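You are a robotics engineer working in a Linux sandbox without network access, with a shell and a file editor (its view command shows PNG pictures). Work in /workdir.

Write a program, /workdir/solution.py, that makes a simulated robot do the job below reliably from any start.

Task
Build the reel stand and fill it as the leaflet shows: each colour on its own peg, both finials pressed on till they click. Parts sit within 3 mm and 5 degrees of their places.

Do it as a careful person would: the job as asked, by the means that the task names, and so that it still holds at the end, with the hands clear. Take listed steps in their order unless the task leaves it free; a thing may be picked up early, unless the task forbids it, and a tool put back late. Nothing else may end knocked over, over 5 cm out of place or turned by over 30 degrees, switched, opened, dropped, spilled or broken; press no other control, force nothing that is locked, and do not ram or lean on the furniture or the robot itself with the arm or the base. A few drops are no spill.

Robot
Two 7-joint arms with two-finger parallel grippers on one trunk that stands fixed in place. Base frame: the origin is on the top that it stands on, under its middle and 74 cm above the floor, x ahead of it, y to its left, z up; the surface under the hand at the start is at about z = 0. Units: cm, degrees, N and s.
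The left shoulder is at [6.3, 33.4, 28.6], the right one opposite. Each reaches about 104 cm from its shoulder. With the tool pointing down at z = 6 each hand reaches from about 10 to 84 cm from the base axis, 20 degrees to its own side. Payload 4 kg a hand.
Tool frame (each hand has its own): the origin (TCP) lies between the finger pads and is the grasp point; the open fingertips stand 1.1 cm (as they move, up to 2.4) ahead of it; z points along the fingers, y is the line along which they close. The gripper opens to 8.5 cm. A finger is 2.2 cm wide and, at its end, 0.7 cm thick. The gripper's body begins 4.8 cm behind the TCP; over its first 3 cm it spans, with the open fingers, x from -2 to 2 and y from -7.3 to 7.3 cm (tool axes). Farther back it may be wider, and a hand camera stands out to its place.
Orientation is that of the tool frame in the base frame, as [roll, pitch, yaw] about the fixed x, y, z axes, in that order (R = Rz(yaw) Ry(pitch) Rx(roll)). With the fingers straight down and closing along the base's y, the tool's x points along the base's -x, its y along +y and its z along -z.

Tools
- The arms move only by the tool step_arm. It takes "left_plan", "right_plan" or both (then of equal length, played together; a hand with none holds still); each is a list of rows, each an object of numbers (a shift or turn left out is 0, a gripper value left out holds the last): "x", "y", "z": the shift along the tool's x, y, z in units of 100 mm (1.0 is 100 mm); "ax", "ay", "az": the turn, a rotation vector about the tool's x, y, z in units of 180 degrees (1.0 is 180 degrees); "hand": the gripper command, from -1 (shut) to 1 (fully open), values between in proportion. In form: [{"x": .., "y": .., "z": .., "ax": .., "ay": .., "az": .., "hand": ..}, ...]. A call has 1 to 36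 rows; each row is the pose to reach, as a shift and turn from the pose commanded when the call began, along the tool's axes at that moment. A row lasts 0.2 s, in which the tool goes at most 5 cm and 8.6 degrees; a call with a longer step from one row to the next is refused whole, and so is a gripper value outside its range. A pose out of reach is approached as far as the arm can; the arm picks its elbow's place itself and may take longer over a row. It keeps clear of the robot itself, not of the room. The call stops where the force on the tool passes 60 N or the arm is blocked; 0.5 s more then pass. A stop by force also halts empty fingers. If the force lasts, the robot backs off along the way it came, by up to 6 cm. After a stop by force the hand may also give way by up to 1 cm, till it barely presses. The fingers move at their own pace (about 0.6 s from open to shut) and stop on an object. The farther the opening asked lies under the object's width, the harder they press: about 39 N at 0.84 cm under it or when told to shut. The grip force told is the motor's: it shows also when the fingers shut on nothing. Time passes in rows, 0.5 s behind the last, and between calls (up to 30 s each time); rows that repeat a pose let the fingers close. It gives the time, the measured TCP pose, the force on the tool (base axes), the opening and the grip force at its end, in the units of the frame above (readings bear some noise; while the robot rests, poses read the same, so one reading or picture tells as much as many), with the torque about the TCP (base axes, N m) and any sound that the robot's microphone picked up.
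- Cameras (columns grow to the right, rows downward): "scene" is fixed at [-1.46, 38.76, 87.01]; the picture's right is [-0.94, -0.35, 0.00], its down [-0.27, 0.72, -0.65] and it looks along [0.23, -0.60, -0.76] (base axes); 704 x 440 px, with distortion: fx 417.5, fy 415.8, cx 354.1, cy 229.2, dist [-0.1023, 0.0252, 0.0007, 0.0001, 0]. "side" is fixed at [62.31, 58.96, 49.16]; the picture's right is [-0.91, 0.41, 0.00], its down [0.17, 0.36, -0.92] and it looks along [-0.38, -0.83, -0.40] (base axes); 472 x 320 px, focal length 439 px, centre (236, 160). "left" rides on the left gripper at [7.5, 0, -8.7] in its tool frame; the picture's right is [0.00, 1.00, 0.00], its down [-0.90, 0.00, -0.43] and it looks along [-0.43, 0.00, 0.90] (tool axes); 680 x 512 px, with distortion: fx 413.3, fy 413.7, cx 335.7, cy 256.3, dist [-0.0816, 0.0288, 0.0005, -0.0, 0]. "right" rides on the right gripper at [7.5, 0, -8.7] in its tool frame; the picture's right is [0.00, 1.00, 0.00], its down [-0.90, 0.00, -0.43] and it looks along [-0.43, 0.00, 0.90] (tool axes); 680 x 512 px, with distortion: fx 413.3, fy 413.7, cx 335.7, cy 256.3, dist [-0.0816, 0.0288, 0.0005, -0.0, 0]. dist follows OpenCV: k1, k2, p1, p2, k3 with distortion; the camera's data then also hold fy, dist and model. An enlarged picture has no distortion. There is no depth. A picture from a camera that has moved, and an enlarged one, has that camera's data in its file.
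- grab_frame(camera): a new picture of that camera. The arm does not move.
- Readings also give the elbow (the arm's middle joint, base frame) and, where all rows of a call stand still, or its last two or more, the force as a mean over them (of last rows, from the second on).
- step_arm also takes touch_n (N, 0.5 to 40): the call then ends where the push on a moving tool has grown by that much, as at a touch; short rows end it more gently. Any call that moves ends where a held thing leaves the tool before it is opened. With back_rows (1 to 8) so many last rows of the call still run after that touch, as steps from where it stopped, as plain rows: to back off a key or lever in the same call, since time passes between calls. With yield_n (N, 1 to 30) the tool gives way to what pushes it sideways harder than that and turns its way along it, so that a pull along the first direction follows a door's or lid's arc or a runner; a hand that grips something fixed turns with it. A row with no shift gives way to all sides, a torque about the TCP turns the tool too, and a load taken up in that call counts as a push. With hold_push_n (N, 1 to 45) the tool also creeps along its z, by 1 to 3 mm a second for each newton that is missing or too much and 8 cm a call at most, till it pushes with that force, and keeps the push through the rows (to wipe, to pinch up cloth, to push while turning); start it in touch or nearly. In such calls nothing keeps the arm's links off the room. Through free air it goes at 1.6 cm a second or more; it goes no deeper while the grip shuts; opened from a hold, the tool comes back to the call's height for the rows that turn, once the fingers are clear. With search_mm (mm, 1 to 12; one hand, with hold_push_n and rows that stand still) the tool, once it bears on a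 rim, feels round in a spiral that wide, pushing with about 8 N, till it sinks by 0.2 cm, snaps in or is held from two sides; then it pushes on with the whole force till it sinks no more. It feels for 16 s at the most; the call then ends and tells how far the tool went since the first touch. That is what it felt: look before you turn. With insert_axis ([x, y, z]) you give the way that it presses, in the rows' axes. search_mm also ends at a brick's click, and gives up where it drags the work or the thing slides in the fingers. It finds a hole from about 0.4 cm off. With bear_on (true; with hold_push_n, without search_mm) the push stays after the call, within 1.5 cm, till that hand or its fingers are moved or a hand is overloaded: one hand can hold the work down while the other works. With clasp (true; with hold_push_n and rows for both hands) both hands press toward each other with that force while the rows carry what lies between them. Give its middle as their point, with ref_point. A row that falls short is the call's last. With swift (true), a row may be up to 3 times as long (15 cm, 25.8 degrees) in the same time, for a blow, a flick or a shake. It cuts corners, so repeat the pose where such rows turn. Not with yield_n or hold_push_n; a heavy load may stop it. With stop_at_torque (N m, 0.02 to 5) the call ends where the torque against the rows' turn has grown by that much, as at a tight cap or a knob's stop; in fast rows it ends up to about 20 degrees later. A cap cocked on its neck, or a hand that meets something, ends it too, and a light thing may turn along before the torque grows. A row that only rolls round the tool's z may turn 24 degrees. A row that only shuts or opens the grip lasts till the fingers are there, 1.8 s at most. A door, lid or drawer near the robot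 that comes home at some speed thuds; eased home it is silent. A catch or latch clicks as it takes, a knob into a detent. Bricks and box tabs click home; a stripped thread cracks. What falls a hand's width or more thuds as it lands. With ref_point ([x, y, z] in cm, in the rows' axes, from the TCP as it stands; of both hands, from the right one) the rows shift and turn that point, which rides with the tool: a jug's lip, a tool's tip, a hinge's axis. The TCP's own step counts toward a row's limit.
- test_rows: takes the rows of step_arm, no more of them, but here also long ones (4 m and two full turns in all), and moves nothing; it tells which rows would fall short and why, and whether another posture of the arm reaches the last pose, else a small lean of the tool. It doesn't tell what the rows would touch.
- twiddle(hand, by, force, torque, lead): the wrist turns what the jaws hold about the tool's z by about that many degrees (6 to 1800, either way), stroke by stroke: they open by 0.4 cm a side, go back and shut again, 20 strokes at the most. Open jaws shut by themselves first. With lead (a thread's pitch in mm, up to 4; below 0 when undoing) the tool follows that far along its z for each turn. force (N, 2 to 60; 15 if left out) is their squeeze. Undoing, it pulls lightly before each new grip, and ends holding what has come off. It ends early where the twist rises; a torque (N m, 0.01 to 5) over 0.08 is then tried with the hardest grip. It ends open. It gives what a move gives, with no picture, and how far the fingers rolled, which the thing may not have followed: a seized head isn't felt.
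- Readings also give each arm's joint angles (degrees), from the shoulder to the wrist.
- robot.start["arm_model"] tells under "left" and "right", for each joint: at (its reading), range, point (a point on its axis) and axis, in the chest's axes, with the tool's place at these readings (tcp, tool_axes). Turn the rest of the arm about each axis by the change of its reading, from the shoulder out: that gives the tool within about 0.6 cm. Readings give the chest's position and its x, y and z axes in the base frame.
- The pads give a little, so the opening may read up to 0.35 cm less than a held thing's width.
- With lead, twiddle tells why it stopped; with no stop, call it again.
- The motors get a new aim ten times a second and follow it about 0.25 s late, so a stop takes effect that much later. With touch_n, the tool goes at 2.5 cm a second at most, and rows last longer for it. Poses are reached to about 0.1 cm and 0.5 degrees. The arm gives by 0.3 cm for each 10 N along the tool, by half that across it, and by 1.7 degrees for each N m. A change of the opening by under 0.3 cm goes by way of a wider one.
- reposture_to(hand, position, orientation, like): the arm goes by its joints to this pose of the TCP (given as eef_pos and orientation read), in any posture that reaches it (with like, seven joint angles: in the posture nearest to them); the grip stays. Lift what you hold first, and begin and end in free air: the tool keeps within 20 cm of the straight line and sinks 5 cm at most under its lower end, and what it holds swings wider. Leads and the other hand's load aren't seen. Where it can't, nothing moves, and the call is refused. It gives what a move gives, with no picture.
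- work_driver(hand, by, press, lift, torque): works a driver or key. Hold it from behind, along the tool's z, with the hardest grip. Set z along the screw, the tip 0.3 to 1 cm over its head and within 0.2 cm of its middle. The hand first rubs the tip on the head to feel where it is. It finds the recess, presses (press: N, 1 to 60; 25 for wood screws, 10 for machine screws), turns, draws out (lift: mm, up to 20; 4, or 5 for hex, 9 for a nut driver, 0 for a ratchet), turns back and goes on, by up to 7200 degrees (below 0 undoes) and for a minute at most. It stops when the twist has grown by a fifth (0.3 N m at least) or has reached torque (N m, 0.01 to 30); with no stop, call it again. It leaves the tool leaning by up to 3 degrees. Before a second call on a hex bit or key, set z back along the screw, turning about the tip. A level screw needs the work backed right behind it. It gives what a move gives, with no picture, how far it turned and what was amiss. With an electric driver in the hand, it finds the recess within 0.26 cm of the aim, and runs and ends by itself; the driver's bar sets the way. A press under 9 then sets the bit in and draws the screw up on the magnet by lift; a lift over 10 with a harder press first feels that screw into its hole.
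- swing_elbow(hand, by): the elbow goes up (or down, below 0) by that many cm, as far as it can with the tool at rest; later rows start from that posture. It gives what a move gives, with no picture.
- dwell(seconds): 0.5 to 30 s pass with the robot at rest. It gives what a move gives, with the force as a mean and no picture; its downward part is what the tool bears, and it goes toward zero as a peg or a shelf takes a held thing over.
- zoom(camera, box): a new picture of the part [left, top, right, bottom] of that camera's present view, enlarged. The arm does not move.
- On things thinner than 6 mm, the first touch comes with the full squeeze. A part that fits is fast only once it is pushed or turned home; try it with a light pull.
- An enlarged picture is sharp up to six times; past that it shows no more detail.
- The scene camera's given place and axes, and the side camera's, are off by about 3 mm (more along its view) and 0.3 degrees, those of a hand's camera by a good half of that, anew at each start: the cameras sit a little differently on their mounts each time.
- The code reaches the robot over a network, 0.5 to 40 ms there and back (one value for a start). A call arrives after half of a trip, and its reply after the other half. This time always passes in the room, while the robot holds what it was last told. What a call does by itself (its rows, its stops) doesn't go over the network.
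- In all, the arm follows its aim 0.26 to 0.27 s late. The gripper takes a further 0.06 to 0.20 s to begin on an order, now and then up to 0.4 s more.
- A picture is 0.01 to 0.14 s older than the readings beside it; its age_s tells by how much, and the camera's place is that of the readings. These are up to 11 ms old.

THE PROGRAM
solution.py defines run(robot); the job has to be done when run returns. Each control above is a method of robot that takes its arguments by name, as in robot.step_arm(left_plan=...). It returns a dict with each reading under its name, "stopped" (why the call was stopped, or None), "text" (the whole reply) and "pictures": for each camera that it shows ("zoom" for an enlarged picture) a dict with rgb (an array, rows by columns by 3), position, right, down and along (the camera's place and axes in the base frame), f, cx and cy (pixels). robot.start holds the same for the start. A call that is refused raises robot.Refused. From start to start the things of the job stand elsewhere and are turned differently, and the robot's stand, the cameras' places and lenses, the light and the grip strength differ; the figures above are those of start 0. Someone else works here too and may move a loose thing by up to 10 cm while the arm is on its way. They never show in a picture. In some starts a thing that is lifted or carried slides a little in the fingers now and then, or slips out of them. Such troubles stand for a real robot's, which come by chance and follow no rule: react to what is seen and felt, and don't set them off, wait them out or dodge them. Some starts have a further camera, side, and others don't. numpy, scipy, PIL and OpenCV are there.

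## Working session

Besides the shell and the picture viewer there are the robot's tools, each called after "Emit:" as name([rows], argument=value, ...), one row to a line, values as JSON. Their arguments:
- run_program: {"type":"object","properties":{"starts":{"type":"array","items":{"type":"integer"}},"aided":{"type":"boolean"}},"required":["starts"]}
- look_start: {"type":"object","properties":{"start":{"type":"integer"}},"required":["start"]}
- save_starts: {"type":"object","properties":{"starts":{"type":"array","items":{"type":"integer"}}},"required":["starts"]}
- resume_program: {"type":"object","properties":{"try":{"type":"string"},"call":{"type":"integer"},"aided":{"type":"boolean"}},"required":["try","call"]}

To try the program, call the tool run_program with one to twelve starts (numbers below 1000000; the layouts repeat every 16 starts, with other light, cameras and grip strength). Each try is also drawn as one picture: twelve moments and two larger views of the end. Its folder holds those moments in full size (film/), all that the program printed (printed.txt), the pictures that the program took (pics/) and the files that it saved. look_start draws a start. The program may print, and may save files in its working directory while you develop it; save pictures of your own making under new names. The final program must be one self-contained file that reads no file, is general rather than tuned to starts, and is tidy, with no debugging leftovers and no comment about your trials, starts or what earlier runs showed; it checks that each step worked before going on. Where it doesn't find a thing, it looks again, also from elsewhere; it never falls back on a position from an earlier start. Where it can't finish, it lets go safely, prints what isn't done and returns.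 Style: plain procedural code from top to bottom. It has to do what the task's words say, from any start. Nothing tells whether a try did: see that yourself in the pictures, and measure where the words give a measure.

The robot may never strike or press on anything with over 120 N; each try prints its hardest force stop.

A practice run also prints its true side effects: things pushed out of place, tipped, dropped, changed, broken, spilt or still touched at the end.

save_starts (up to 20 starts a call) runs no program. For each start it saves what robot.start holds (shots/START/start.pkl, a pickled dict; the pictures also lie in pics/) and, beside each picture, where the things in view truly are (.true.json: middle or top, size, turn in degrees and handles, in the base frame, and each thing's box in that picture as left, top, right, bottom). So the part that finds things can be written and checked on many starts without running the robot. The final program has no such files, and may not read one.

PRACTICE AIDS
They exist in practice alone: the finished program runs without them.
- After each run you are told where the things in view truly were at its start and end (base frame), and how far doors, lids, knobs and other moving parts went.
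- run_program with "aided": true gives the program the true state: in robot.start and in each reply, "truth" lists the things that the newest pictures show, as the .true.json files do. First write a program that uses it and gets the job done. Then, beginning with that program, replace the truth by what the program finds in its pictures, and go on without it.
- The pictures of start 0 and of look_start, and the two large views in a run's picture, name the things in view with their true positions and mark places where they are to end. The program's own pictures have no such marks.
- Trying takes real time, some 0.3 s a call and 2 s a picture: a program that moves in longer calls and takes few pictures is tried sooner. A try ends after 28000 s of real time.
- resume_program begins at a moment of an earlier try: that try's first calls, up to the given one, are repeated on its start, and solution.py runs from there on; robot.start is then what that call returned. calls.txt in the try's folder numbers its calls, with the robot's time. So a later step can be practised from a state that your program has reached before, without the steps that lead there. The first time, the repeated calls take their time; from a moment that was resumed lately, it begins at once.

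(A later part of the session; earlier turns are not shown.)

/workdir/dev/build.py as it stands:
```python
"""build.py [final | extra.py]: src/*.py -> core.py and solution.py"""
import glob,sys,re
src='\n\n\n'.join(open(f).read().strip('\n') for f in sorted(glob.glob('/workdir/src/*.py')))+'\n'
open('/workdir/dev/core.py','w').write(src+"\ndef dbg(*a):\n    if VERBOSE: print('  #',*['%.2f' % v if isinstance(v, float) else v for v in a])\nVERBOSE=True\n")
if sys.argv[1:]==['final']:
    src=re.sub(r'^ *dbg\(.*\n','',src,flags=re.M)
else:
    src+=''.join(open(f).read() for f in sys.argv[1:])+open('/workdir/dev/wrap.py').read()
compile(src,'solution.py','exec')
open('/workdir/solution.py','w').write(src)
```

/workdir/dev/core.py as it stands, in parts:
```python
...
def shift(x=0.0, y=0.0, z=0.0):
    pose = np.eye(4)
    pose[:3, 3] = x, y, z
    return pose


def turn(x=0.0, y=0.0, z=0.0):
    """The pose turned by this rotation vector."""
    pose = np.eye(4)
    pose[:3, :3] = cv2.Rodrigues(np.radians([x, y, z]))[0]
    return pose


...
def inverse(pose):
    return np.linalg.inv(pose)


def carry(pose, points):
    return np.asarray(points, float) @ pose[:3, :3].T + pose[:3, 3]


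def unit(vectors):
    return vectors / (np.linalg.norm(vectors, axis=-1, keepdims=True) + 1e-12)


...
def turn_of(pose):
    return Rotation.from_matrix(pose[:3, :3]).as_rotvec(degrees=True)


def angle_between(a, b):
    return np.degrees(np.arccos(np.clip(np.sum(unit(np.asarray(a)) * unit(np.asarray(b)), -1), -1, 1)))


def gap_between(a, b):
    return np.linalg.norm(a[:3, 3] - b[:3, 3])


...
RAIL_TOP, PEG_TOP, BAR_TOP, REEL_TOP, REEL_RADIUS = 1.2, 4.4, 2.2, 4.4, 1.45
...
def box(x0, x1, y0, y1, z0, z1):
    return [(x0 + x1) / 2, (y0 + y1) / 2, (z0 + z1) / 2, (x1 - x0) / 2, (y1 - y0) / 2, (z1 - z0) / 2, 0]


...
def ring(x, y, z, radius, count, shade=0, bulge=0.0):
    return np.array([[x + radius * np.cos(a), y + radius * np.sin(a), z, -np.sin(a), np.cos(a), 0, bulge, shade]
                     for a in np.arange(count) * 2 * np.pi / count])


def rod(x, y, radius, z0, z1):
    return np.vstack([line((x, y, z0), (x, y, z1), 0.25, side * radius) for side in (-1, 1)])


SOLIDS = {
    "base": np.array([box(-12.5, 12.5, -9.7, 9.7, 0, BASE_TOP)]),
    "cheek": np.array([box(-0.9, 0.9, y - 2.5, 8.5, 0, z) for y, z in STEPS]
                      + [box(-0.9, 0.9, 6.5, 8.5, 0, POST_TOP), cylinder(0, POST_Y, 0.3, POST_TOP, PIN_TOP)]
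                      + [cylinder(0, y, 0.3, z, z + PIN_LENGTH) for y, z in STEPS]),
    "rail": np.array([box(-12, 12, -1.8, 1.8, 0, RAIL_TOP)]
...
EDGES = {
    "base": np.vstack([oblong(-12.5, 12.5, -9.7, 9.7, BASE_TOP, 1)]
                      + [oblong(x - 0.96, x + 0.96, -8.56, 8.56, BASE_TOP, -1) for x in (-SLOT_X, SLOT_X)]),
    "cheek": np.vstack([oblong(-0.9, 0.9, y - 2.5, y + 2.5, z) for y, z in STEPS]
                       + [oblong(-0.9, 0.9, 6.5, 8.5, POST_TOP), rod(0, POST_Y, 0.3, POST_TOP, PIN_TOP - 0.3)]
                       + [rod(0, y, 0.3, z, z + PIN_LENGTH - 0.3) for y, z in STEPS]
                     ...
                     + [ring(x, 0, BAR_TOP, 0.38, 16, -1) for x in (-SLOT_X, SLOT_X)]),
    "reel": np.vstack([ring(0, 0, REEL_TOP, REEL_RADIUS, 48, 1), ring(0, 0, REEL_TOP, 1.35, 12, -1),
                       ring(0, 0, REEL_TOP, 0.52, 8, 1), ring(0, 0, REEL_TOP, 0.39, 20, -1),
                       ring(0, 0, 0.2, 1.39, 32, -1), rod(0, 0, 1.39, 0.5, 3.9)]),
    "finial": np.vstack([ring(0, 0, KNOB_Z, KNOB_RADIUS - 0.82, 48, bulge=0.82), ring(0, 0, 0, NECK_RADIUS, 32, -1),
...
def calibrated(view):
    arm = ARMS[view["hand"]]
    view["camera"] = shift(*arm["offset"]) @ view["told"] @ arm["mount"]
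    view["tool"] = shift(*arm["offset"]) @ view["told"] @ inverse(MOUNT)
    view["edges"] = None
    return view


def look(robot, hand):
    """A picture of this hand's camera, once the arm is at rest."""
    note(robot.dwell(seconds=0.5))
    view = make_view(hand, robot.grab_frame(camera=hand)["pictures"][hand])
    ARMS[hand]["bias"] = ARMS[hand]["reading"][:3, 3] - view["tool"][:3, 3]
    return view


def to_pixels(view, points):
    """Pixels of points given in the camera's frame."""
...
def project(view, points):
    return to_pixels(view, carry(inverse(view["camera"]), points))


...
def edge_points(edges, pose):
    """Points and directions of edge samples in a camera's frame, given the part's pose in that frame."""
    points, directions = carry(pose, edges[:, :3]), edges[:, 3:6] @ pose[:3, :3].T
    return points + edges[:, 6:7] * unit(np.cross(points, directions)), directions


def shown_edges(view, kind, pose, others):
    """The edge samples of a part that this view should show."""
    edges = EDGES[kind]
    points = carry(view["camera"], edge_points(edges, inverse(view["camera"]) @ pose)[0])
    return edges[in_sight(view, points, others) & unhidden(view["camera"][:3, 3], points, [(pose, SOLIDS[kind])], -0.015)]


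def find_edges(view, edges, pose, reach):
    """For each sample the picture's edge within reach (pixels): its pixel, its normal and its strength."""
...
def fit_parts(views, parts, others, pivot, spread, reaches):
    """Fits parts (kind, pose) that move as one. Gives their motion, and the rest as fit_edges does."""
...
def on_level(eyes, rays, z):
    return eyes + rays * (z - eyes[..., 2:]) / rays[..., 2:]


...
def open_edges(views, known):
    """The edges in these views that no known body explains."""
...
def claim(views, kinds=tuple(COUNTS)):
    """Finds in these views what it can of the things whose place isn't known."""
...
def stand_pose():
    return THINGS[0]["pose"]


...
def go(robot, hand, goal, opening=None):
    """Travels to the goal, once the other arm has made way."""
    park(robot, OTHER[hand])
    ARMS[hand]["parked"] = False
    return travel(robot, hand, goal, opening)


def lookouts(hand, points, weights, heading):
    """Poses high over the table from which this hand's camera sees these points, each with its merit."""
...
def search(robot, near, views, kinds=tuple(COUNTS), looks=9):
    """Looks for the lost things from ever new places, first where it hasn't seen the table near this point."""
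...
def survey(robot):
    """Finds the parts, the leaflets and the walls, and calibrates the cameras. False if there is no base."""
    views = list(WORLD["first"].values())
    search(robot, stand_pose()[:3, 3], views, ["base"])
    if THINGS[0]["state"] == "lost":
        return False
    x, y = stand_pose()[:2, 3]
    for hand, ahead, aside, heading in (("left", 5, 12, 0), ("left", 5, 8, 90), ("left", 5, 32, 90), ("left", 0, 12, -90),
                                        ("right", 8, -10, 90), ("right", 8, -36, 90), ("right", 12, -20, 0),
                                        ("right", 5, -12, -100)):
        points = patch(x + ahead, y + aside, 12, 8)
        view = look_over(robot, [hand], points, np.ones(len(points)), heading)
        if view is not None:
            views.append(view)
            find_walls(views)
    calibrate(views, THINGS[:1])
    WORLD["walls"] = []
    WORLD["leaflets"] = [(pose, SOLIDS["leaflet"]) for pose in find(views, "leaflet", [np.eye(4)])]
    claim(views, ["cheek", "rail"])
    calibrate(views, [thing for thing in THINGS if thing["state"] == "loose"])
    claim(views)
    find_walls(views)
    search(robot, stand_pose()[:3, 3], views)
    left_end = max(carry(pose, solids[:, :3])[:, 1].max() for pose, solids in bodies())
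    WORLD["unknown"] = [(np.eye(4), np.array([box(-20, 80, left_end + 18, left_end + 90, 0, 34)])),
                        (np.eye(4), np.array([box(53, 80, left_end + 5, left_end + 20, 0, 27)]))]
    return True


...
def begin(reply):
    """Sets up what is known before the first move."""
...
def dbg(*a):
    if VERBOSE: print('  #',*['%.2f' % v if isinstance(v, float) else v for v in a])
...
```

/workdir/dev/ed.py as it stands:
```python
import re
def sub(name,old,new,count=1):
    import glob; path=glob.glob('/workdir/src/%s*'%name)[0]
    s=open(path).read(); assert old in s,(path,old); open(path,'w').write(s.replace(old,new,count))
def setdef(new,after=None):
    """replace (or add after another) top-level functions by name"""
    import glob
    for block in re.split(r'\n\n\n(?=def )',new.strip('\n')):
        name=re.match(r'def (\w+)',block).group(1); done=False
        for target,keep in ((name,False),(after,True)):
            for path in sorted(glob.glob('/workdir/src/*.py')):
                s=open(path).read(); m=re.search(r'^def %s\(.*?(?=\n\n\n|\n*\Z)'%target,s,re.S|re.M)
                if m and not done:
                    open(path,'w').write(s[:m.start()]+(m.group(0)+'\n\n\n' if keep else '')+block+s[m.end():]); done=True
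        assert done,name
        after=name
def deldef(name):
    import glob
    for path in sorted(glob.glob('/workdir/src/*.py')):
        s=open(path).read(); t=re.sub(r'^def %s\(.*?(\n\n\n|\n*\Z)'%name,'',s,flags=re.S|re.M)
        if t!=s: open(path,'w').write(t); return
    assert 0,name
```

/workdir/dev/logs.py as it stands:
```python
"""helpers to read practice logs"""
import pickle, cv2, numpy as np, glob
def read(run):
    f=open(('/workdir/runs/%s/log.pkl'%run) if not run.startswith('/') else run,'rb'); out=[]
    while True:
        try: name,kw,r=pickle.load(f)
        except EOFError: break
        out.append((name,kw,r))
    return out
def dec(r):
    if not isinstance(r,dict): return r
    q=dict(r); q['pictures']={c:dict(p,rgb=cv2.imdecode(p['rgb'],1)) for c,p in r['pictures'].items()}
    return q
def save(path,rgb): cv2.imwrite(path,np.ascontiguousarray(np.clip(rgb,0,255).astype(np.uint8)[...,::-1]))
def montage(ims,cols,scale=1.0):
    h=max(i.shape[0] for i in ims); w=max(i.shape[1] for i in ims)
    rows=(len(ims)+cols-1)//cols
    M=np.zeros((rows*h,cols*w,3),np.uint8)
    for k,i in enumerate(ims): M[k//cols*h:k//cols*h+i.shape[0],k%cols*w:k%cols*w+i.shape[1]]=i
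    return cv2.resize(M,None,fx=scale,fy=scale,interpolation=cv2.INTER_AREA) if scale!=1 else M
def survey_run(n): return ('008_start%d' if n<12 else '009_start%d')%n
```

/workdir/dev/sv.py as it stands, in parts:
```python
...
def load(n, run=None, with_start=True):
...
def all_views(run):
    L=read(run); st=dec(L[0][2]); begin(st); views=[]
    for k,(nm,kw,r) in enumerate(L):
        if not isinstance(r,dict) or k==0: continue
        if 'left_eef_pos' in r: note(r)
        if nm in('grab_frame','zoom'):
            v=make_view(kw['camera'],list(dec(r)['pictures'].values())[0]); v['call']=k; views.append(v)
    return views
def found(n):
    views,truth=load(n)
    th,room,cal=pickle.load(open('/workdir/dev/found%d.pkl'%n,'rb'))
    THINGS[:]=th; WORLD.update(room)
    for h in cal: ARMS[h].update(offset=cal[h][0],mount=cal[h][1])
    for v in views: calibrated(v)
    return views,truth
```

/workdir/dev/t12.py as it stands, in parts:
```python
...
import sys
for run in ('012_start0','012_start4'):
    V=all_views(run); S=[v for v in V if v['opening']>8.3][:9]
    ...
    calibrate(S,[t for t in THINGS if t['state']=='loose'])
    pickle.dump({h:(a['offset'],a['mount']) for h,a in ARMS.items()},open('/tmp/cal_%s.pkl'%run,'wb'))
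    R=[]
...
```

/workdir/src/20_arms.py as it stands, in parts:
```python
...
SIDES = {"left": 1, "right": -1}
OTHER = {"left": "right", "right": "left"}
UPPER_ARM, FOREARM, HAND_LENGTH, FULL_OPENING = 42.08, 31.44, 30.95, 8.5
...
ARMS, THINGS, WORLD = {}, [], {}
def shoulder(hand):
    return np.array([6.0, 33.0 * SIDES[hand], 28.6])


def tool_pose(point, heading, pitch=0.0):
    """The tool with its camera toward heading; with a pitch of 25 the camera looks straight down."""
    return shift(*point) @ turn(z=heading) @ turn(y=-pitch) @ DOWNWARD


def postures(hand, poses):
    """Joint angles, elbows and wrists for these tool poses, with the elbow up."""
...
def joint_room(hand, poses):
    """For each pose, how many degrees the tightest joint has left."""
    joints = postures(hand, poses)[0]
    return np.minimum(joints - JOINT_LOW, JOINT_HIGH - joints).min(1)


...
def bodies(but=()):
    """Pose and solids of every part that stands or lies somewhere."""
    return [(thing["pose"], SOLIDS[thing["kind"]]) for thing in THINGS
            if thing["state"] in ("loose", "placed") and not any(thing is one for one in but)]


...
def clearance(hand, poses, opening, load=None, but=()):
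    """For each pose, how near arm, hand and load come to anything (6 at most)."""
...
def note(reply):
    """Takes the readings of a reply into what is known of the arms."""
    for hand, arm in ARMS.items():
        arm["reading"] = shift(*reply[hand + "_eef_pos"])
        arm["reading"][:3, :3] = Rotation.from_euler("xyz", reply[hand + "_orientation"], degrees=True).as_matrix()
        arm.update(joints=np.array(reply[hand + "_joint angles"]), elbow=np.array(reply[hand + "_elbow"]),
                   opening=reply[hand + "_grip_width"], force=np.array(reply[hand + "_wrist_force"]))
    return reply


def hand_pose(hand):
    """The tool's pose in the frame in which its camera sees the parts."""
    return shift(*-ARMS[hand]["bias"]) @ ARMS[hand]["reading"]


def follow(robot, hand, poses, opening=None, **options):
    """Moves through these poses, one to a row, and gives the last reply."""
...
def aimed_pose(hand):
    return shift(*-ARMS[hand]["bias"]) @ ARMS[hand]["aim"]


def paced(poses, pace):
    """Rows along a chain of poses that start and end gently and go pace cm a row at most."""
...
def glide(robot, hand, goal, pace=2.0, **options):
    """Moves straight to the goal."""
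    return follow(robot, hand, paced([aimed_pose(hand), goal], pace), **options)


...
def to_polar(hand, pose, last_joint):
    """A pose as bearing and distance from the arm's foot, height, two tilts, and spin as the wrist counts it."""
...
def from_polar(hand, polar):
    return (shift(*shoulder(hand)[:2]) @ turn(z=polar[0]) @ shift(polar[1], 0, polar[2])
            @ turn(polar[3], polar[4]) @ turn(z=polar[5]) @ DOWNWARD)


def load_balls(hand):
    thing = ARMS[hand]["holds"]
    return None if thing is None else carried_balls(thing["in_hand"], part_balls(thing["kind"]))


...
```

View /workdir/view/p.png

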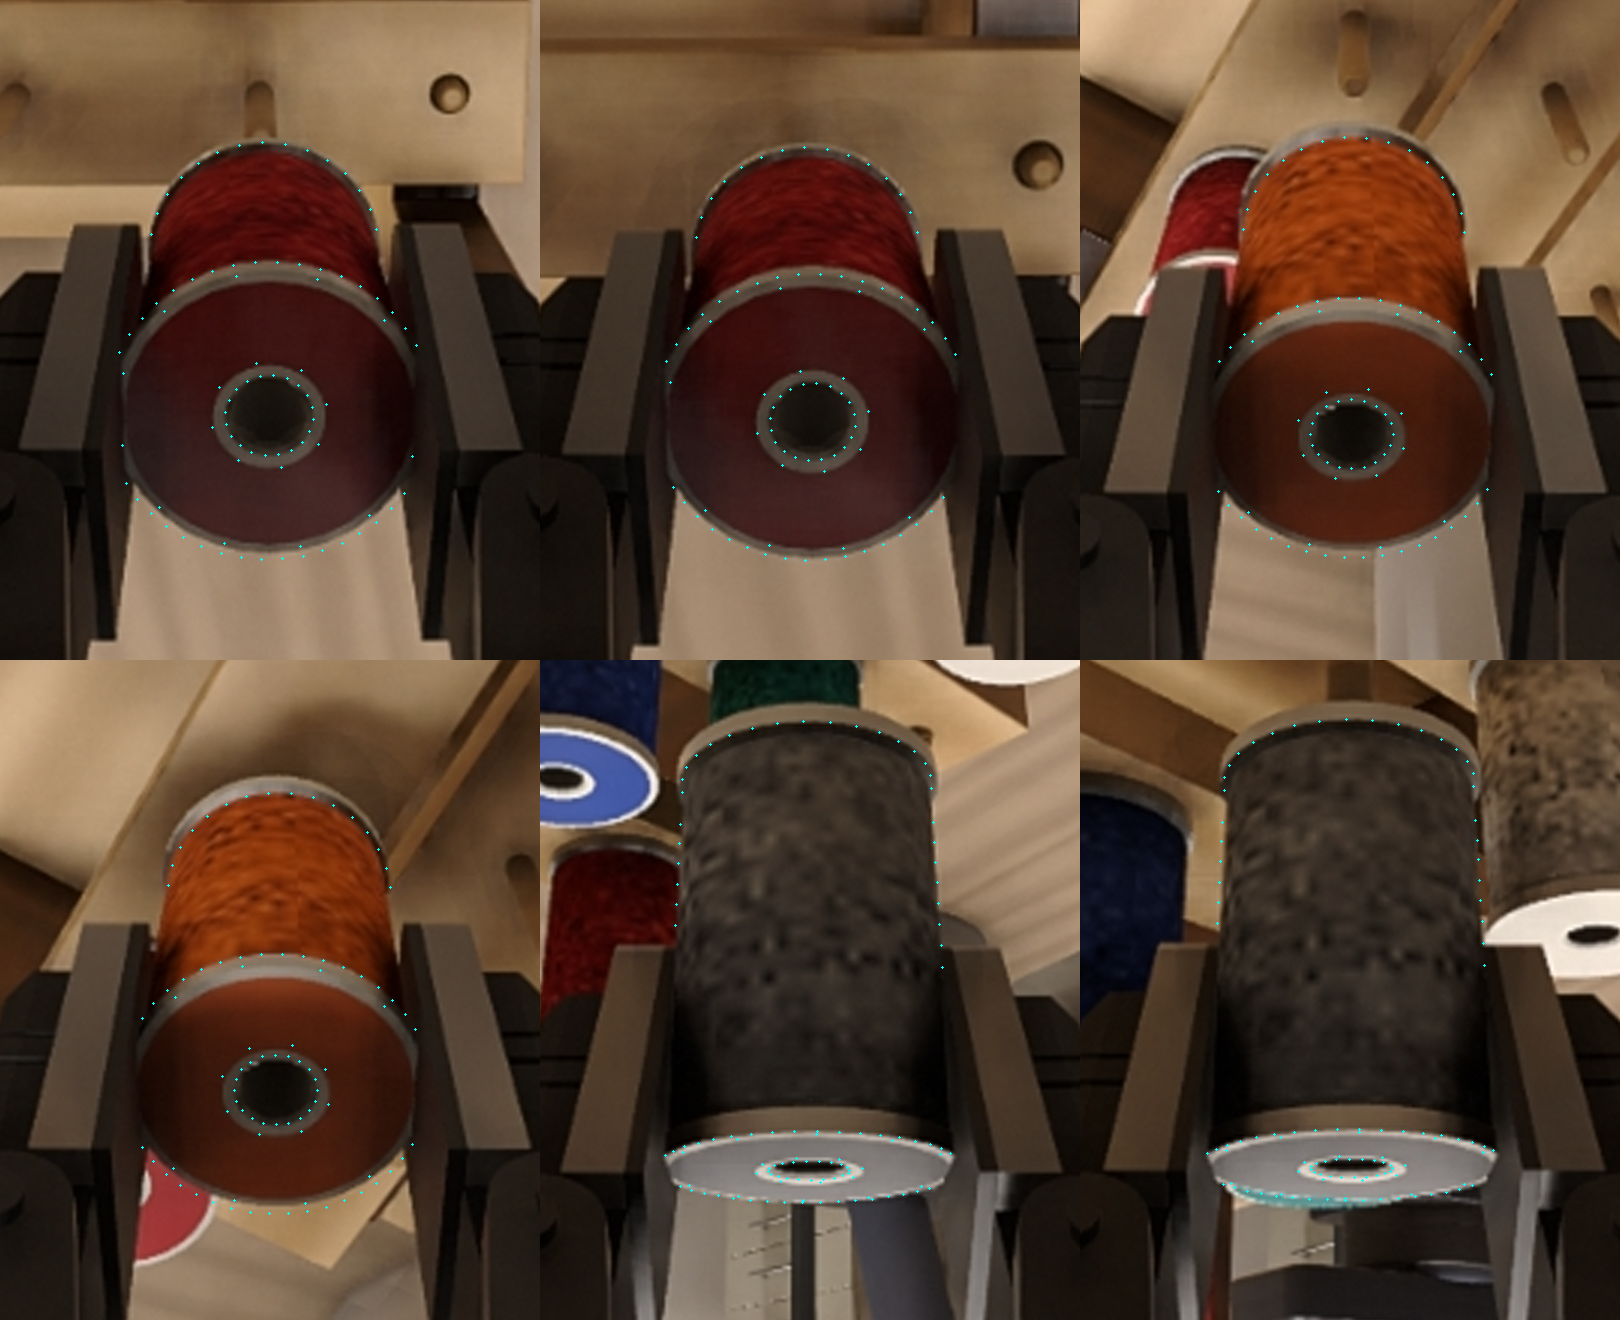

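```bash
cd /workdir/dev && cat > t13.py <<'E'
from sv import *
from scipy.optimize import least_squares
run='012_start0'
V=all_views(run); L=read(run)
for h,(o,m) in pickle.load(open('/tmp/cal_%s.pkl'%run,'rb')).items(): ARMS[h].update(offset=o,mount=m)
def model(p):
    return [ring(0,0,4.3,p[0],40,1,0.14),ring(0,0,4.4,p[1],24,-1),ring(0,0,4.4,p[2],16,1),ring(0,0,4.4,p[3],20,-1),ring(0,0,0.2,p[4],32,-1),ring(0,0,0.1,p[0],24,0,0.14),rod(0,0,p[5],0.5,3.9)]
D=[]
for v in V:
    calibrated(v)
    if 2.7<v['opening']<2.9:
        tr=[t for t in L[v['call']][2]['truth'] if np.linalg.norm(np.array(t['centre'])-v['tool'][:3,3])<4 and 'reel' in t['name']]
        if tr and v['call'] not in (151,155,162,166,174,178): D.append((v,shift(*tr[0]['centre'])@shift(z=-2.2)))
p=np.array([1.33,1.37,0.54,0.41,1.39,1.39])
for it in range(3):
    EDGES['reel']=np.vstack(model(p)); out=[]; R=[[] for _ in model(p)]
    for v,q in D:
        m,d,sh,c=fit_parts([v],[('reel',q)],[],q@shift(z=3),(0.3,0.3,0.002 if it<2 else 0.3,2,2,0),(0.3,0.2,0.1,0.05)); out.append([*(m@q-q)[:3,3],*turn_of(m)[:2],sh,c])
        for k,g in enumerate(model(p)):
            EDGES['g']=g; SOLIDS['g']=SOLIDS['reel']; e=shown_edges(v,'g',m@q,[])
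            if len(e):
                P=inverse(v['camera'])@m@q; a,nn,s=find_edges(v,e,P,2.0); pt=edge_points(e,P)[0]
                R[k]+=list((((a-to_pixels(v,pt))*nn).sum(1)*pt[:,2]/413*(np.sign(e[:,6]) if k==6 else 1))[s>0.8])
    print([('%.3f'%np.median(r),len(r)) for r in R]); out=np.array(out); print(out.mean(0),out.std(0))
    if it==0: p=p-np.array([np.median(R[k]) for k in (0,1,2,3,4,6)]); print(p.round(3).tolist())
print(out[:,2])
ims=[]
for v in V:
    if 2.1<v['opening']<2.25:
        c=(project(v,carry(v['tool'],[0,0,1.4]))).astype(int); ims.append(cv2.resize(v['rgb'][c[1]-90:c[1]+80,c[0]-70:c[0]+70],None,fx=3,fy=3,interpolation=cv2.INTER_CUBIC)); print(v['call'],v['tool'][:3,3],v['tool'][:3,2])
save('/workdir/view/p.png',montage(ims[:4],4))
E
python3 t13.py
```

```text
[('-0.025', 449), ('0.010', 450), ('0.009', 342), ('0.007', 396), ('-0.003', 353), ('0.001', 283), ('-0.004', 184)]
[  0.04  -0.01   0.    -0.37  -0.39   0.81 118.78] [ 0.08  0.07  0.    1.09  1.02  0.08 15.6 ]
[1.355, 1.36, 0.531, 0.403, 1.393, 1.394]
[('-0.007', 472), ('0.009', 472), ('0.004', 353), ('0.004', 423), ('-0.006', 353), ('0.007', 293), ('-0.002', 181)]
[  0.04   0.01   0.    -0.16  -0.24   0.85 122.3 ] [0.07 0.08 0.   0.75 0.93 0.09 9.11]
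[('-0.009', 457), ('0.005', 469), ('0.002', 345), ('0.004', 425), ('-0.006', 354), ('0.008', 284), ('0.002', 179)]
[  0.05   0.01  -0.01  -0.09  -0.33   0.86 119.61] [ 0.08  0.07  0.06  0.69  0.92  0.07 15.86]
[-0.01  0.01 -0.07 -0.02 -0.06 -0.02 -0.01 -0.09  0.02  0.13  0.   -0.08 -0.11  0.03  0.02  0.05 -0.1   0.04  0.02 -0.05 -0.09  0.05  0.07]
580 [ 18.2  -15.99  28.44] [-0.  0. -1.]
584 [ 17.95 -16.06  20.98] [ 0.05  0.   -1.  ]
```

View /workdir/view/p.png

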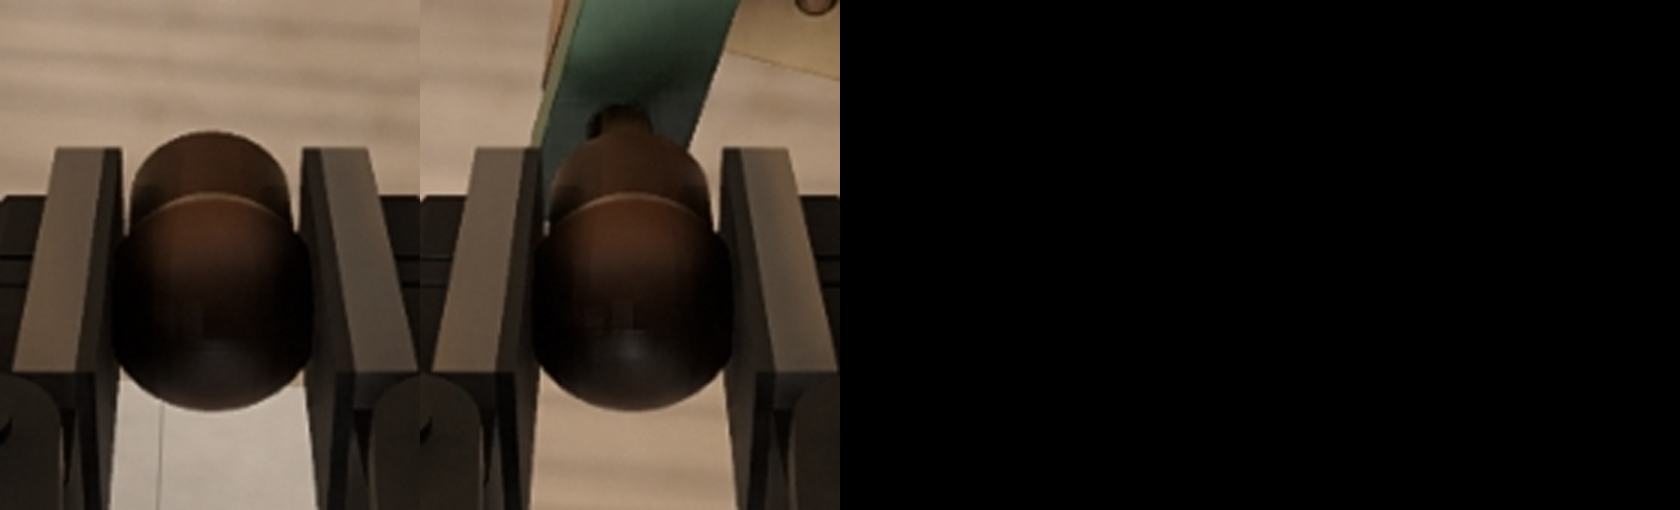

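```bash
cd /workdir/dev && cat > t14.py <<'E'
from sv import *
cal=pickle.load(open('/tmp/cal_012_start0.pkl','rb'))
A=[v for v in all_views('010_start0')]; B=[v for v in all_views('012_start0') if v['call'] in(580,584)]
for h,(o,m) in cal.items(): ARMS[h].update(offset=o,mount=m)
for v in A+B: calibrated(v)
P=shift(59.7,-58.1)
m=fit_parts(A[::2],[('finial',P)],[],P,(1,1,0,0,0,0),(.6,.3,.1))[0]; P=m@P; print(P[:3,3])
def model(p):
    return np.vstack([ring(0,0,0,p[0],32,-1),rod(0,0,p[0],0.1,1.1),ring(0,0,p[1],p[2],32),ring(0,0,p[3],p[4],40,0,p[5])])
ims=[]
for v in A[1::2]:
    im=v['rgb'].copy(); d=unit((v['camera'][:3,3]-P[:3,3])*[1,1,0]); s=np.array([-d[1],d[0],0])
    print(angle_between(v['camera'][:3,3]-P[:3,3],[0,0,1]))
    im=(255*(im/255.)**0.7).astype(np.uint8)
    for z,r in ((0,.9),(1.4,1.1),(1.8,1.1)):
        for u,w in project(v,carry(P,ring(0,0,z,r,40)[:,:3])): cv2.circle(im,(int(u),int(w)),1,(0,255,255),-1)
    ims.append(im)
save('/workdir/view/p.png',montage(ims,3,0.8))
E
python3 t14.py
```

```text
[ 60.1  -57.93   0.  ]
29.733474376762533
50.6826682172113
```

View /workdir/view/p.png

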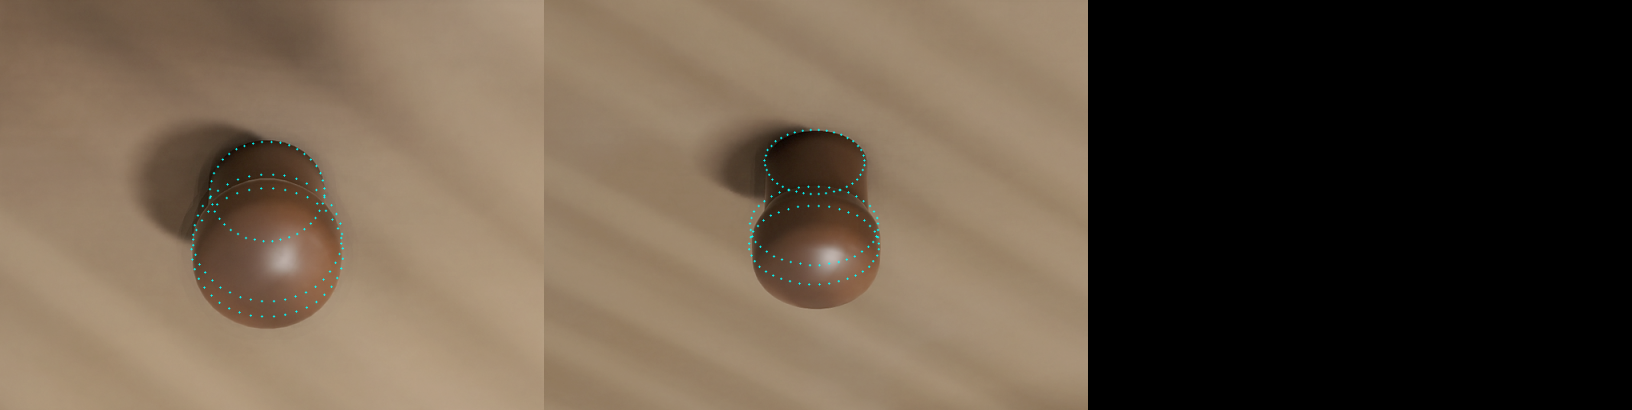

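```bash
cd /workdir/dev && cat > t15.py <<'E'
from sv import *
for run in ('012_start0','012_start4','012_start2'):
    L=read(run); M=L[0][2]['arm_model']; begin(dec(L[0][2])); out=[]; dw=[]; prev=None
    def fk(h,q):
        m=M[h]; T=np.eye(4)
        for j,a in zip(m['joints'],q): T=T@shift(*j['point'])@turn(*np.array(j['axis'])*(a-j['at']))@shift(*-np.array(j['point']))
        return T@shift(*m['tcp'])
    for k,(nm,kw,r) in enumerate(L):
        if not isinstance(r,dict) or 'left_eef_pos' not in r: continue
        if 'heard' in r['text']: print(run,k,nm,{a:b for a,b in r.items() if a not in L[0][2]},r['stopped'])
        note(r)
        if nm=='dwell' and prev: dw.append((prev[0]=='reposture_to',max(np.abs(np.array(r[h+'_eef_pos'])-prev[1][h+'_eef_pos']).max() for h in SIDES)))
        prev=(nm,r)
        for h in SIDES:
            if h+'_plan' in kw and len(kw[h+'_plan'])>10:
                q=ARMS[h]['joints']; p=postures(h,ARMS[h]['reading'][None])[0][0]; a,b,c=fk(h,q),fk(h,(q+p)/2),fk(h,p)
                out.append([abs(q[2]),q[1],*(b[:3,3]-(a[:3,3]+c[:3,3])/2),np.linalg.norm(turn_of(inverse(a)@b)),gap_between(a,c)])
    out=np.array(out); print(out[np.argsort(-np.linalg.norm(out[:,2:5],axis=1))][[0,1,3,6,12]]); dw=np.array(dw); print('dwell change',dw[dw[:,0]==1,1].max(),dw[dw[:,0]==0,1].max())
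E
python3 t15.py
```

```text
Traceback (most recent call last):
  File "/workdir/dev/t15.py", line 16, in <module>
    q=ARMS[h]['joints']; p=postures(h,ARMS[h]['reading'][None])[0][0]; a,b,c=fk(h,q),fk(h,(q+p)/2),fk(h,p)
                                                                             ~~^^^^^
  File "/workdir/dev/t15.py", line 6, in fk
    for j,a in zip(m['joints'],q): T=T@shift(*j['point'])@turn(*np.array(j['axis'])*(a-j['at']))@shift(*-np.array(j['point']))
                   ~^^^^^^^^^^
KeyError: 'joints'
```

```bash
cd /workdir/dev && python3 -c "
from logs import *
print(str(read('010_start0')[0][2]['arm_model']['left'])[:330])"
```

```text
{'at': [34.93, 45.52, -7.24, 30.62, 5.3, 104.01, 141.22], 'range': [[-175.0, 175.0], [-126.0, 126.0], [-175.0, 175.0], [2.0, 145.0], [-175.0, 175.0], [-117.0, 117.0], [-175.0, 175.0]], 'point': [[6.0, 33.0, -12.83], [6.31, 33.44, 0.0], [18.98, 25.37, 14.74], [30.88, 16.29, 29.54], [46.25, 3.15, 34.65], [54.26, -3.29, 37.22], [54
```

```bash
cd /workdir/dev && sed -i "s/for j,a in zip(m\['joints'\],q): .*/for p,ax,at,a in zip(m['point'],m['axis'],m['at'],q): T=T@shift(*p)@turn(*np.array(ax)*(a-at))@shift(*-np.array(p))/" t15.py && python3 t15.py
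```

```text
012_start0 587 step_arm {"right joints allow a turn about the tool's z of": [190.0, -230.0], 'heard': 'snap', 'stopped in row 7 (right hand)': "the force on the tool changed by as much as was asked; the commanded pose now lies on the row's line, as far along as the tool got"} stopped in row 7 (right hand): the force on the tool changed by as much as was asked; the commanded pose now lies on the row's line, as far along as the tool got
[[ 54.7   70.3   -6.9    2.03  -3.51  13.65   0.14]
 [ 59.9   59.8   -5.33   1.57  -4.15  11.96   0.14]
 [ 55.3   55.3   -3.17   1.11  -2.74   7.49   0.14]
 [ 65.8  -16.1   -0.12   1.3    2.13   3.95   0.1 ]
 [ 38.9   26.5   -0.41   0.65  -0.71   1.97   0.09]]
dwell change 0.04000000000000625 0.0600000000000005
[[33.   45.7  -0.72 -1.34 -0.63  2.98  0.17]
 [39.5  35.5  -0.48 -1.01 -0.85  2.77  0.14]
 [34.7  30.5   0.02  0.16 -0.63  1.11  0.13]
 [27.3  16.6  -0.17  0.01 -0.14  0.49  0.17]
 [16.9  14.5  -0.08  0.04 -0.1   0.22  0.13]]
dwell change 0.030000000000001137 0.08000000000000007
[[ 66.8  -21.2   -0.25  -2.25   3.13   5.63   0.16]
 [ 36.7   58.    -1.01   1.15  -1.22   3.11   0.18]
 [ 39.3   38.7   -0.61   0.94  -1.09   2.78   0.18]
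 [ 29.8  -24.6   -0.82   0.56   0.53   1.09   0.2 ]
 [ 44.2   17.    -0.42   0.44  -0.54   1.72   0.16]]
dwell change 0.029999999999999805 0.08999999999999986
```

```bash
cd /workdir/dev && python3 - <<'E'
from ed import *
# ---- parts
sub('15','''    "reel": np.vstack([ring(0, 0, REEL_TOP, REEL_RADIUS, 48, 1), ring(0, 0, REEL_TOP, 1.35, 12, -1),
                       ring(0, 0, REEL_TOP, 0.52, 8, 1), ring(0, 0, REEL_TOP, 0.39, 20, -1),
                       ring(0, 0, 0.2, 1.39, 32, -1), rod(0, 0, 1.39, 0.5, 3.9)]),''',
'''    "reel": np.vstack([ring(0, 0, 4.3, 1.35, 44, 1, 0.14), ring(0, 0, REEL_TOP, 1.355, 20, -1),
                       ring(0, 0, REEL_TOP, 0.53, 12, 1), ring(0, 0, REEL_TOP, 0.4, 20, -1),
                       ring(0, 0, 0.2, 1.395, 32, -1), ring(0, 0, 0.1, 1.35, 16, 0, 0.14), rod(0, 0, 1.395, 0.5, 3.9)]),''')
# ---- arms
sub('20','''                   opening=reply[hand + "_grip_width"], force=np.array(reply[hand + "_wrist_force"]))
''','''                   opening=reply[hand + "_grip_width"])
        if arm["holds"] is not None and "snap" in str(reply.get("heard")):
            arm["holds"]["clicked"] = True
''')
setdef('''
def settle(robot, hand, goal, swing=0.0):
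    """Goes to a near pose by the joints, which ends more exactly than rows do.

    On the way the joints may swing by so many degrees toward the posture with the elbow up. Gives how far
    they have yet to go.
    """
    arm = ARMS[hand]
    aim = shift(*arm["bias"]) @ goal
    ahead = postures(hand, aim[None])[0][0] - arm["joints"]
    like = arm["joints"] + ahead * min(1, swing / np.abs(ahead).max())
    try:
        reply = note(robot.reposture_to(
            hand=hand, position=aim[:3, 3].tolist(), like=like.tolist(),
            orientation=Rotation.from_matrix(aim[:3, :3]).as_euler("xyz", degrees=True).tolist()))
    except robot.Refused:
        glide(robot, hand, goal, 0.5)
        return 0.0
    arm["aim"] = arm["reading"] if reply["stopped"] else aim
    return 0.0 if reply["stopped"] else np.abs(ahead).max() - swing


def way_by(hand, a, b, height, bulge, least_room):
    """Legs (up, over, down) between two polar poses, at this height as far as the arm reaches it."""
    count = int(max(gap_between(from_polar(hand, a), from_polar(hand, b)) / 2, np.abs(b - a)[[0, 3, 4, 5]].max() / 6))
    polars = np.linspace(a, b, count + 2)
    polars[:, 1] += bulge * np.sin(np.linspace(0, np.pi, count + 2))
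    over = np.array([from_polar(hand, polar) for polar in polars])
    over[:, 2, 3] = np.maximum(polars[:, 2], height)
    floors = np.r_[a[2], np.full(count, min(a[2], b[2])), b[2]]
    for _ in range(30):
        tight = (joint_room(hand, over) < least_room) & (over[:, 2, 3] > floors)
        if not tight.any():
            break
        over[tight, 2, 3] = np.maximum(over[tight, 2, 3] - 1.5, floors[tight])
    up, down = ([shift(z=z - pose[2, 3]) @ pose for z in np.linspace(pose[2, 3], end, int((pose[2, 3] - end) / 2) + 2)]
                for pose, end in ((over[0], a[2]), (over[-1], b[2])))
    return [np.array(up[::-1]), over, np.array(down)]


def plan_way(hand, goal, opening):
    """The legs of the lowest way to the goal that is free, or None."""
    start, load = aimed_pose(hand), load_balls(hand)
    a = to_polar(hand, start, ARMS[hand]["joints"][6])
    b = to_polar(hand, goal, postures(hand, goal[None])[0][0, 6])
    ends = np.array([start, goal])
    end_gaps = clearance(hand, ends, opening, load)
    least_room = min(joint_room(hand, start[None])[0] - 1, -2)
    if end_gaps[1] < 0:
        return None
    detours = sorted(((rise, bulge) for rise in range(0, 44, 4) for bulge in (0, 8, -8, 16, -16)),
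                     key=lambda detour: detour[0] + abs(detour[1]))
    wanted, best = 4.0 if load is None else 2.5, (0.12, None)
    for rise, bulge in detours:
        legs = way_by(hand, a, b, min(a[2], b[2]) + rise, bulge, least_room)
        poses = np.concatenate(legs)
        if joint_room(hand, poses).min() < least_room:
            continue
        hands = [carry(pose, [[0, 0, 0], [8, 0, -10]])[:, :2] for pose in [*poses, *ends]]
        aside = np.linalg.norm(np.array(hands[:-2])[:, None] - hands[-2:], axis=3).max(2)
        floor = np.minimum(0, (np.minimum(end_gaps, 0.4) - 0.6 + 0.15 * aside).min(1))
        needed = np.minimum(wanted, (np.minimum(end_gaps, 0.4) - 0.3 + 0.5 * aside).min(1))
        merit = ((clearance(hand, poses, opening, load) - floor) / (needed - floor)).min()
        if merit > best[0] + 0.03:
            best = (merit, legs)
            if merit >= 1:
                break
    return best[1]


def travel(robot, hand, goals, opening=None):
    """Goes to the first of the goals to which there is a free way. False if the arm doesn't arrive at one."""
    arm = ARMS[hand]
    for goal in goals:
        legs = plan_way(hand, goal, max(arm["opening"], opening or 0))
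        if legs is not None:
            rows = [row for leg in legs for row in paced(leg, 4.0 if arm["holds"] is None else 3.0)]
            if follow(robot, hand, rows, opening)["stopped"] or gap_between(hand_pose(hand), goal) > 2:
                return False
            for _ in range(6):
                if settle(robot, hand, goal, 15) < 3:
                    break
            return gap_between(hand_pose(hand), goal) < 0.5
        dbg("no way", hand, aimed_pose(hand)[:3, 3], goal[:3, 3])
    return False
''',after='load_balls')
E
grep -n "^def " ../src/20_arms.py | tail -12
```

```text
174:def follow(robot, hand, poses, opening=None, **options):
194:def aimed_pose(hand):
198:def paced(poses, pace):
214:def glide(robot, hand, goal, pace=2.0, **options):
219:def set_opening(robot, hand, opening):
223:def settle(robot, hand, goal, swing=0.0):
244:def way_by(hand, a, b, height, bulge, least_room):
262:def to_polar(hand, pose, last_joint):
272:def from_polar(hand, polar):
277:def load_balls(hand):
282:def plan_way(hand, goal, opening):
312:def travel(robot, hand, goals, opening=None):
```

```bash
cd /workdir/dev && python3 - <<'E'
from ed import *
import re
s=open('/workdir/src/20_arms.py').read()
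wb=re.search(r'^def way_by\(.*?(?=\n\n\n)',s,re.S|re.M).group(0); deldef('way_by'); setdef(wb,after='load_balls')
setdef('''
def plan_way(hand, goal, opening):
    """The legs of a short way to the goal that keeps well clear of things, or None."""
    start, load = aimed_pose(hand), load_balls(hand)
    a = to_polar(hand, start, ARMS[hand]["joints"][6])
    b = to_polar(hand, goal, postures(hand, goal[None])[0][0, 6])
    least_gaps = np.minimum(clearance(hand, np.array([start, goal]), opening, load), 0.4) - 0.3
    least_room = min(joint_room(hand, start[None])[0] - 1, -2)
    detours = sorted((rise + abs(bulge), rise, bulge) for rise in range(0, 44, 4) for bulge in (0, 8, -8, 16, -16))
    best, best_cost = None, np.inf
    for cost, rise, bulge in detours:
        if cost >= best_cost or least_gaps[1] < -0.3:
            break
        legs = way_by(hand, a, b, min(a[2], b[2]) + rise, bulge, least_room)
        poses = np.concatenate(legs)
        if joint_room(hand, poses).min() < least_room:
            continue
        gaps = clearance(hand, poses, opening, load)
        aside = np.linalg.norm(poses[:, None, :2, 3] - [start[:2, 3], goal[:2, 3]], axis=2)
        over = gaps[len(legs[0]):-len(legs[2])]
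        cost += 4 * (np.maximum((4.0 if load is None else 3.0) - over, 0) ** 2).sum()
        if cost < best_cost and (gaps > np.minimum((least_gaps + 0.15 * aside).min(1), 0.5)).all():
            best, best_cost = legs, cost
    return best


def find_walls(views):
    """Takes the strongest long line at the back of the table, and that at its right, for the foot of a wall.

    While a wall isn't seen, the arms keep out of all room beyond the parts and their own first places.
    """
    edges = open_edges(views, bodies() + WORLD["leaflets"])
    points, ahead = (on_level(edges[:, 0], edges[:, i], 0) for i in (1, 2))
    inside = np.array([pose[:3, 3] for pose, _ in bodies()] + [view["tool"][:3, 3] for view in WORLD["first"].values()])
    WORLD.update(walls=[], unknown=[])
    for heading, nearest in ((0, 62), (-90, 39)):
        local, along = carry(turn(z=-heading), points), unit(carry(turn(z=-heading), ahead - points))
        nearest = max(nearest, carry(turn(z=-heading), inside)[:, 0].max() + 2)
        cells = np.unique(np.round(local[(np.abs(along[:, 0]) < 0.15) & (local[:, 0] > nearest), :2]).astype(int), axis=0)
        lengths = np.bincount(cells[:, 0], minlength=1)
        seen = lengths.max() >= 12
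        distance = np.flatnonzero(lengths >= 0.7 * lengths.max())[0] - 0.5 if seen else nearest + 4
        dbg("wall", heading, distance, lengths.max())
        WORLD["walls" if seen else "unknown"].append((turn(z=heading), np.array([box(distance, 200, -150, 150, -10, 150)])))


def park(robot, hand):
    """Takes this arm up and away from the stand."""
    arm = ARMS[hand]
    if arm["parked"]:
        return
    poses = np.array([tool_pose(carry(shift(*shoulder(hand)[:2]) @ turn(z=swing), [30, 0, 43]), swing + spin)
                      for swing in range(-80, 81, 10) for spin in (0, 90, -90)])
    merits = np.linalg.norm(poses[:, :2, 3] - [45, stand_pose()[1, 3]], axis=1) + SIDES[hand] * poses[:, 1, 3]
    free = clearance(hand, poses, arm["opening"], load_balls(hand)) > 3
    arm["parked"] = travel(robot, hand, poses[free][np.argsort(-merits[free], kind="stable")][:9])


def go(robot, hand, goals, opening=None):
    """Travels to one of the goals, once the other arm has made way."""
    park(robot, OTHER[hand])
    ARMS[hand]["parked"] = False
    return travel(robot, hand, goals, opening)


def look_over(robot, hands, points, weights, heading):
    """A view of these points from above, with the camera's side near this heading. None if there is no way."""
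    rated = sorted((lookout for hand in hands for lookout in lookouts(hand, points, weights, heading)),
                   key=lambda lookout: -lookout[0])
    for hand in dict.fromkeys(hand for _, hand, _ in rated):
        poses = [pose for _, owner, pose in rated if owner == hand]
        if go(robot, hand, poses[:6], FULL_OPENING if ARMS[hand]["holds"] is None else None):
            return look(robot, hand)
    return None
''')
sub('50','''    views = list(WORLD["first"].values())
''','''    views = list(WORLD["first"].values())
    find_walls(views)
''')
sub('50','''WORLD["unknown"] = [(np.eye(4), np.array([box(-20, 80, left_end + 18, left_end + 90, 0, 34)])),
                        (np''','''WORLD["unknown"] += [(np.eye(4), np.array([box(-20, 80, left_end + 18, left_end + 90, 0, 34)])),
                         (np''')
E
python3 build.py; cat > t16.py <<'E'
from sv import *
for n in range(16):
    views,truth=found(n); W=[s[0,0]-s[0,3] for _,s in WORLD['walls']]
    views,truth=load(n); core.VERBOSE=False; out=[]
    for k in range(2,len(views)+1):
        find_walls(views[:k]); out.append(' '.join('%s%.0f%s'%('xy'[int(p[0,0]<.5)],s[0,0]-s[0,3],t) for t,key in (('','walls'),('?','unknown')) for p,s in WORLD[key]))
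        if k==2: claim(views[:2],['base']); out.append(THINGS[0]['state'])
    print(n,np.array(W),' | '.join(out))
E
python3 t16.py
```

```text
0 [73.5 83.5] x74 y84 | lost | x74 y84 | x74 y84 | x74 y84 | x74 y84 | x74 y84 | x74 y84 | x74 y84
1 [73.5 83.5] x64 y84 | loose | x64 y84 | x64 y84 | x64 y84 | x74 y84 | x64 y84 | x64 y84 | x64 y84
2 [73.5 53.5] x72 y54 | lost | x72 y54 | x72 y54 | x72 y54 | x72 y54 | x72 y54 | x72 y54 | x64 y54
3 [73.5 63.5] x74 y64 | loose | x72 y64 | x74 y64 | x74 y64 | x74 y64 | x74 y64 | x74 y64 | x74 y64
4 [73.5 93.5] x72 y94 | lost | x74 y94 | x72 y94 | x72 y94 | x74 y94 | x74 y94 | x74 y94 | x74 y94
5 [73.5 53.5] x74 y54 | lost | x74 y54 | x74 y54 | x74 y54 | x74 y54 | x74 y54 | x74 y54 | x74 y54
6 [73.5 88.5] x62 y88 | lost | x62 y88 | x62 y88 | x62 y88 | x74 y88 | x74 y88 | x74 y88 | x74 y88
7 [73.5 93.5] x72 y94 | lost | x74 y94 | x62 y94 | x62 y94 | x74 y94 | x74 y94 | x74 y94 | x74 y94
8 [73.5 53.5] x68 y54 | lost | x68 y54 | x74 y54 | x74 y54 | x74 y54 | x74 y52 | x74 y52 | x74 y52
9 [73.5 53.5] x66 y54 | loose | x64 y54 | x74 y54 | x74 y54 | x74 y54 | x74 y54 | x74 y54 | x74 y54
10 [73.5 43.5] x64 y44 | loose | x64 y44 | x64 y44 | x64 y44 | x74 y44 | x74 y44 | x74 y44 | x64 y44
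11 [68.5 58.5] x62 y58 | lost | x68 y58 | x68 y58 | x68 y58 | x68 y58 | x68 y58 | x68 y58 | x68 y58
12 [68.5 48.5] x64 y48 | lost | x64 y48 | x68 y48 | x68 y48 | x68 y48 | x68 y48 | x68 y48 | x68 y48
13 [73.5 53.5] x64 y52 | lost | x74 y52 | x74 y52 | x74 y52 | x74 y54 | x74 y54 | x74 y54 | x74 y54
14 [73.5 53.5] x64 y54 | lost | x64 y54 | x64 y54 | x64 y54 | x64 y54 | x64 y54 | x64 y52 | x62 y52
15 [73.5 43.5] x66 y44 | lost | x74 y44 | x74 y44 | x74 y44 | x74 y44 | x74 y44 | x74 y44 | x64 y44
```

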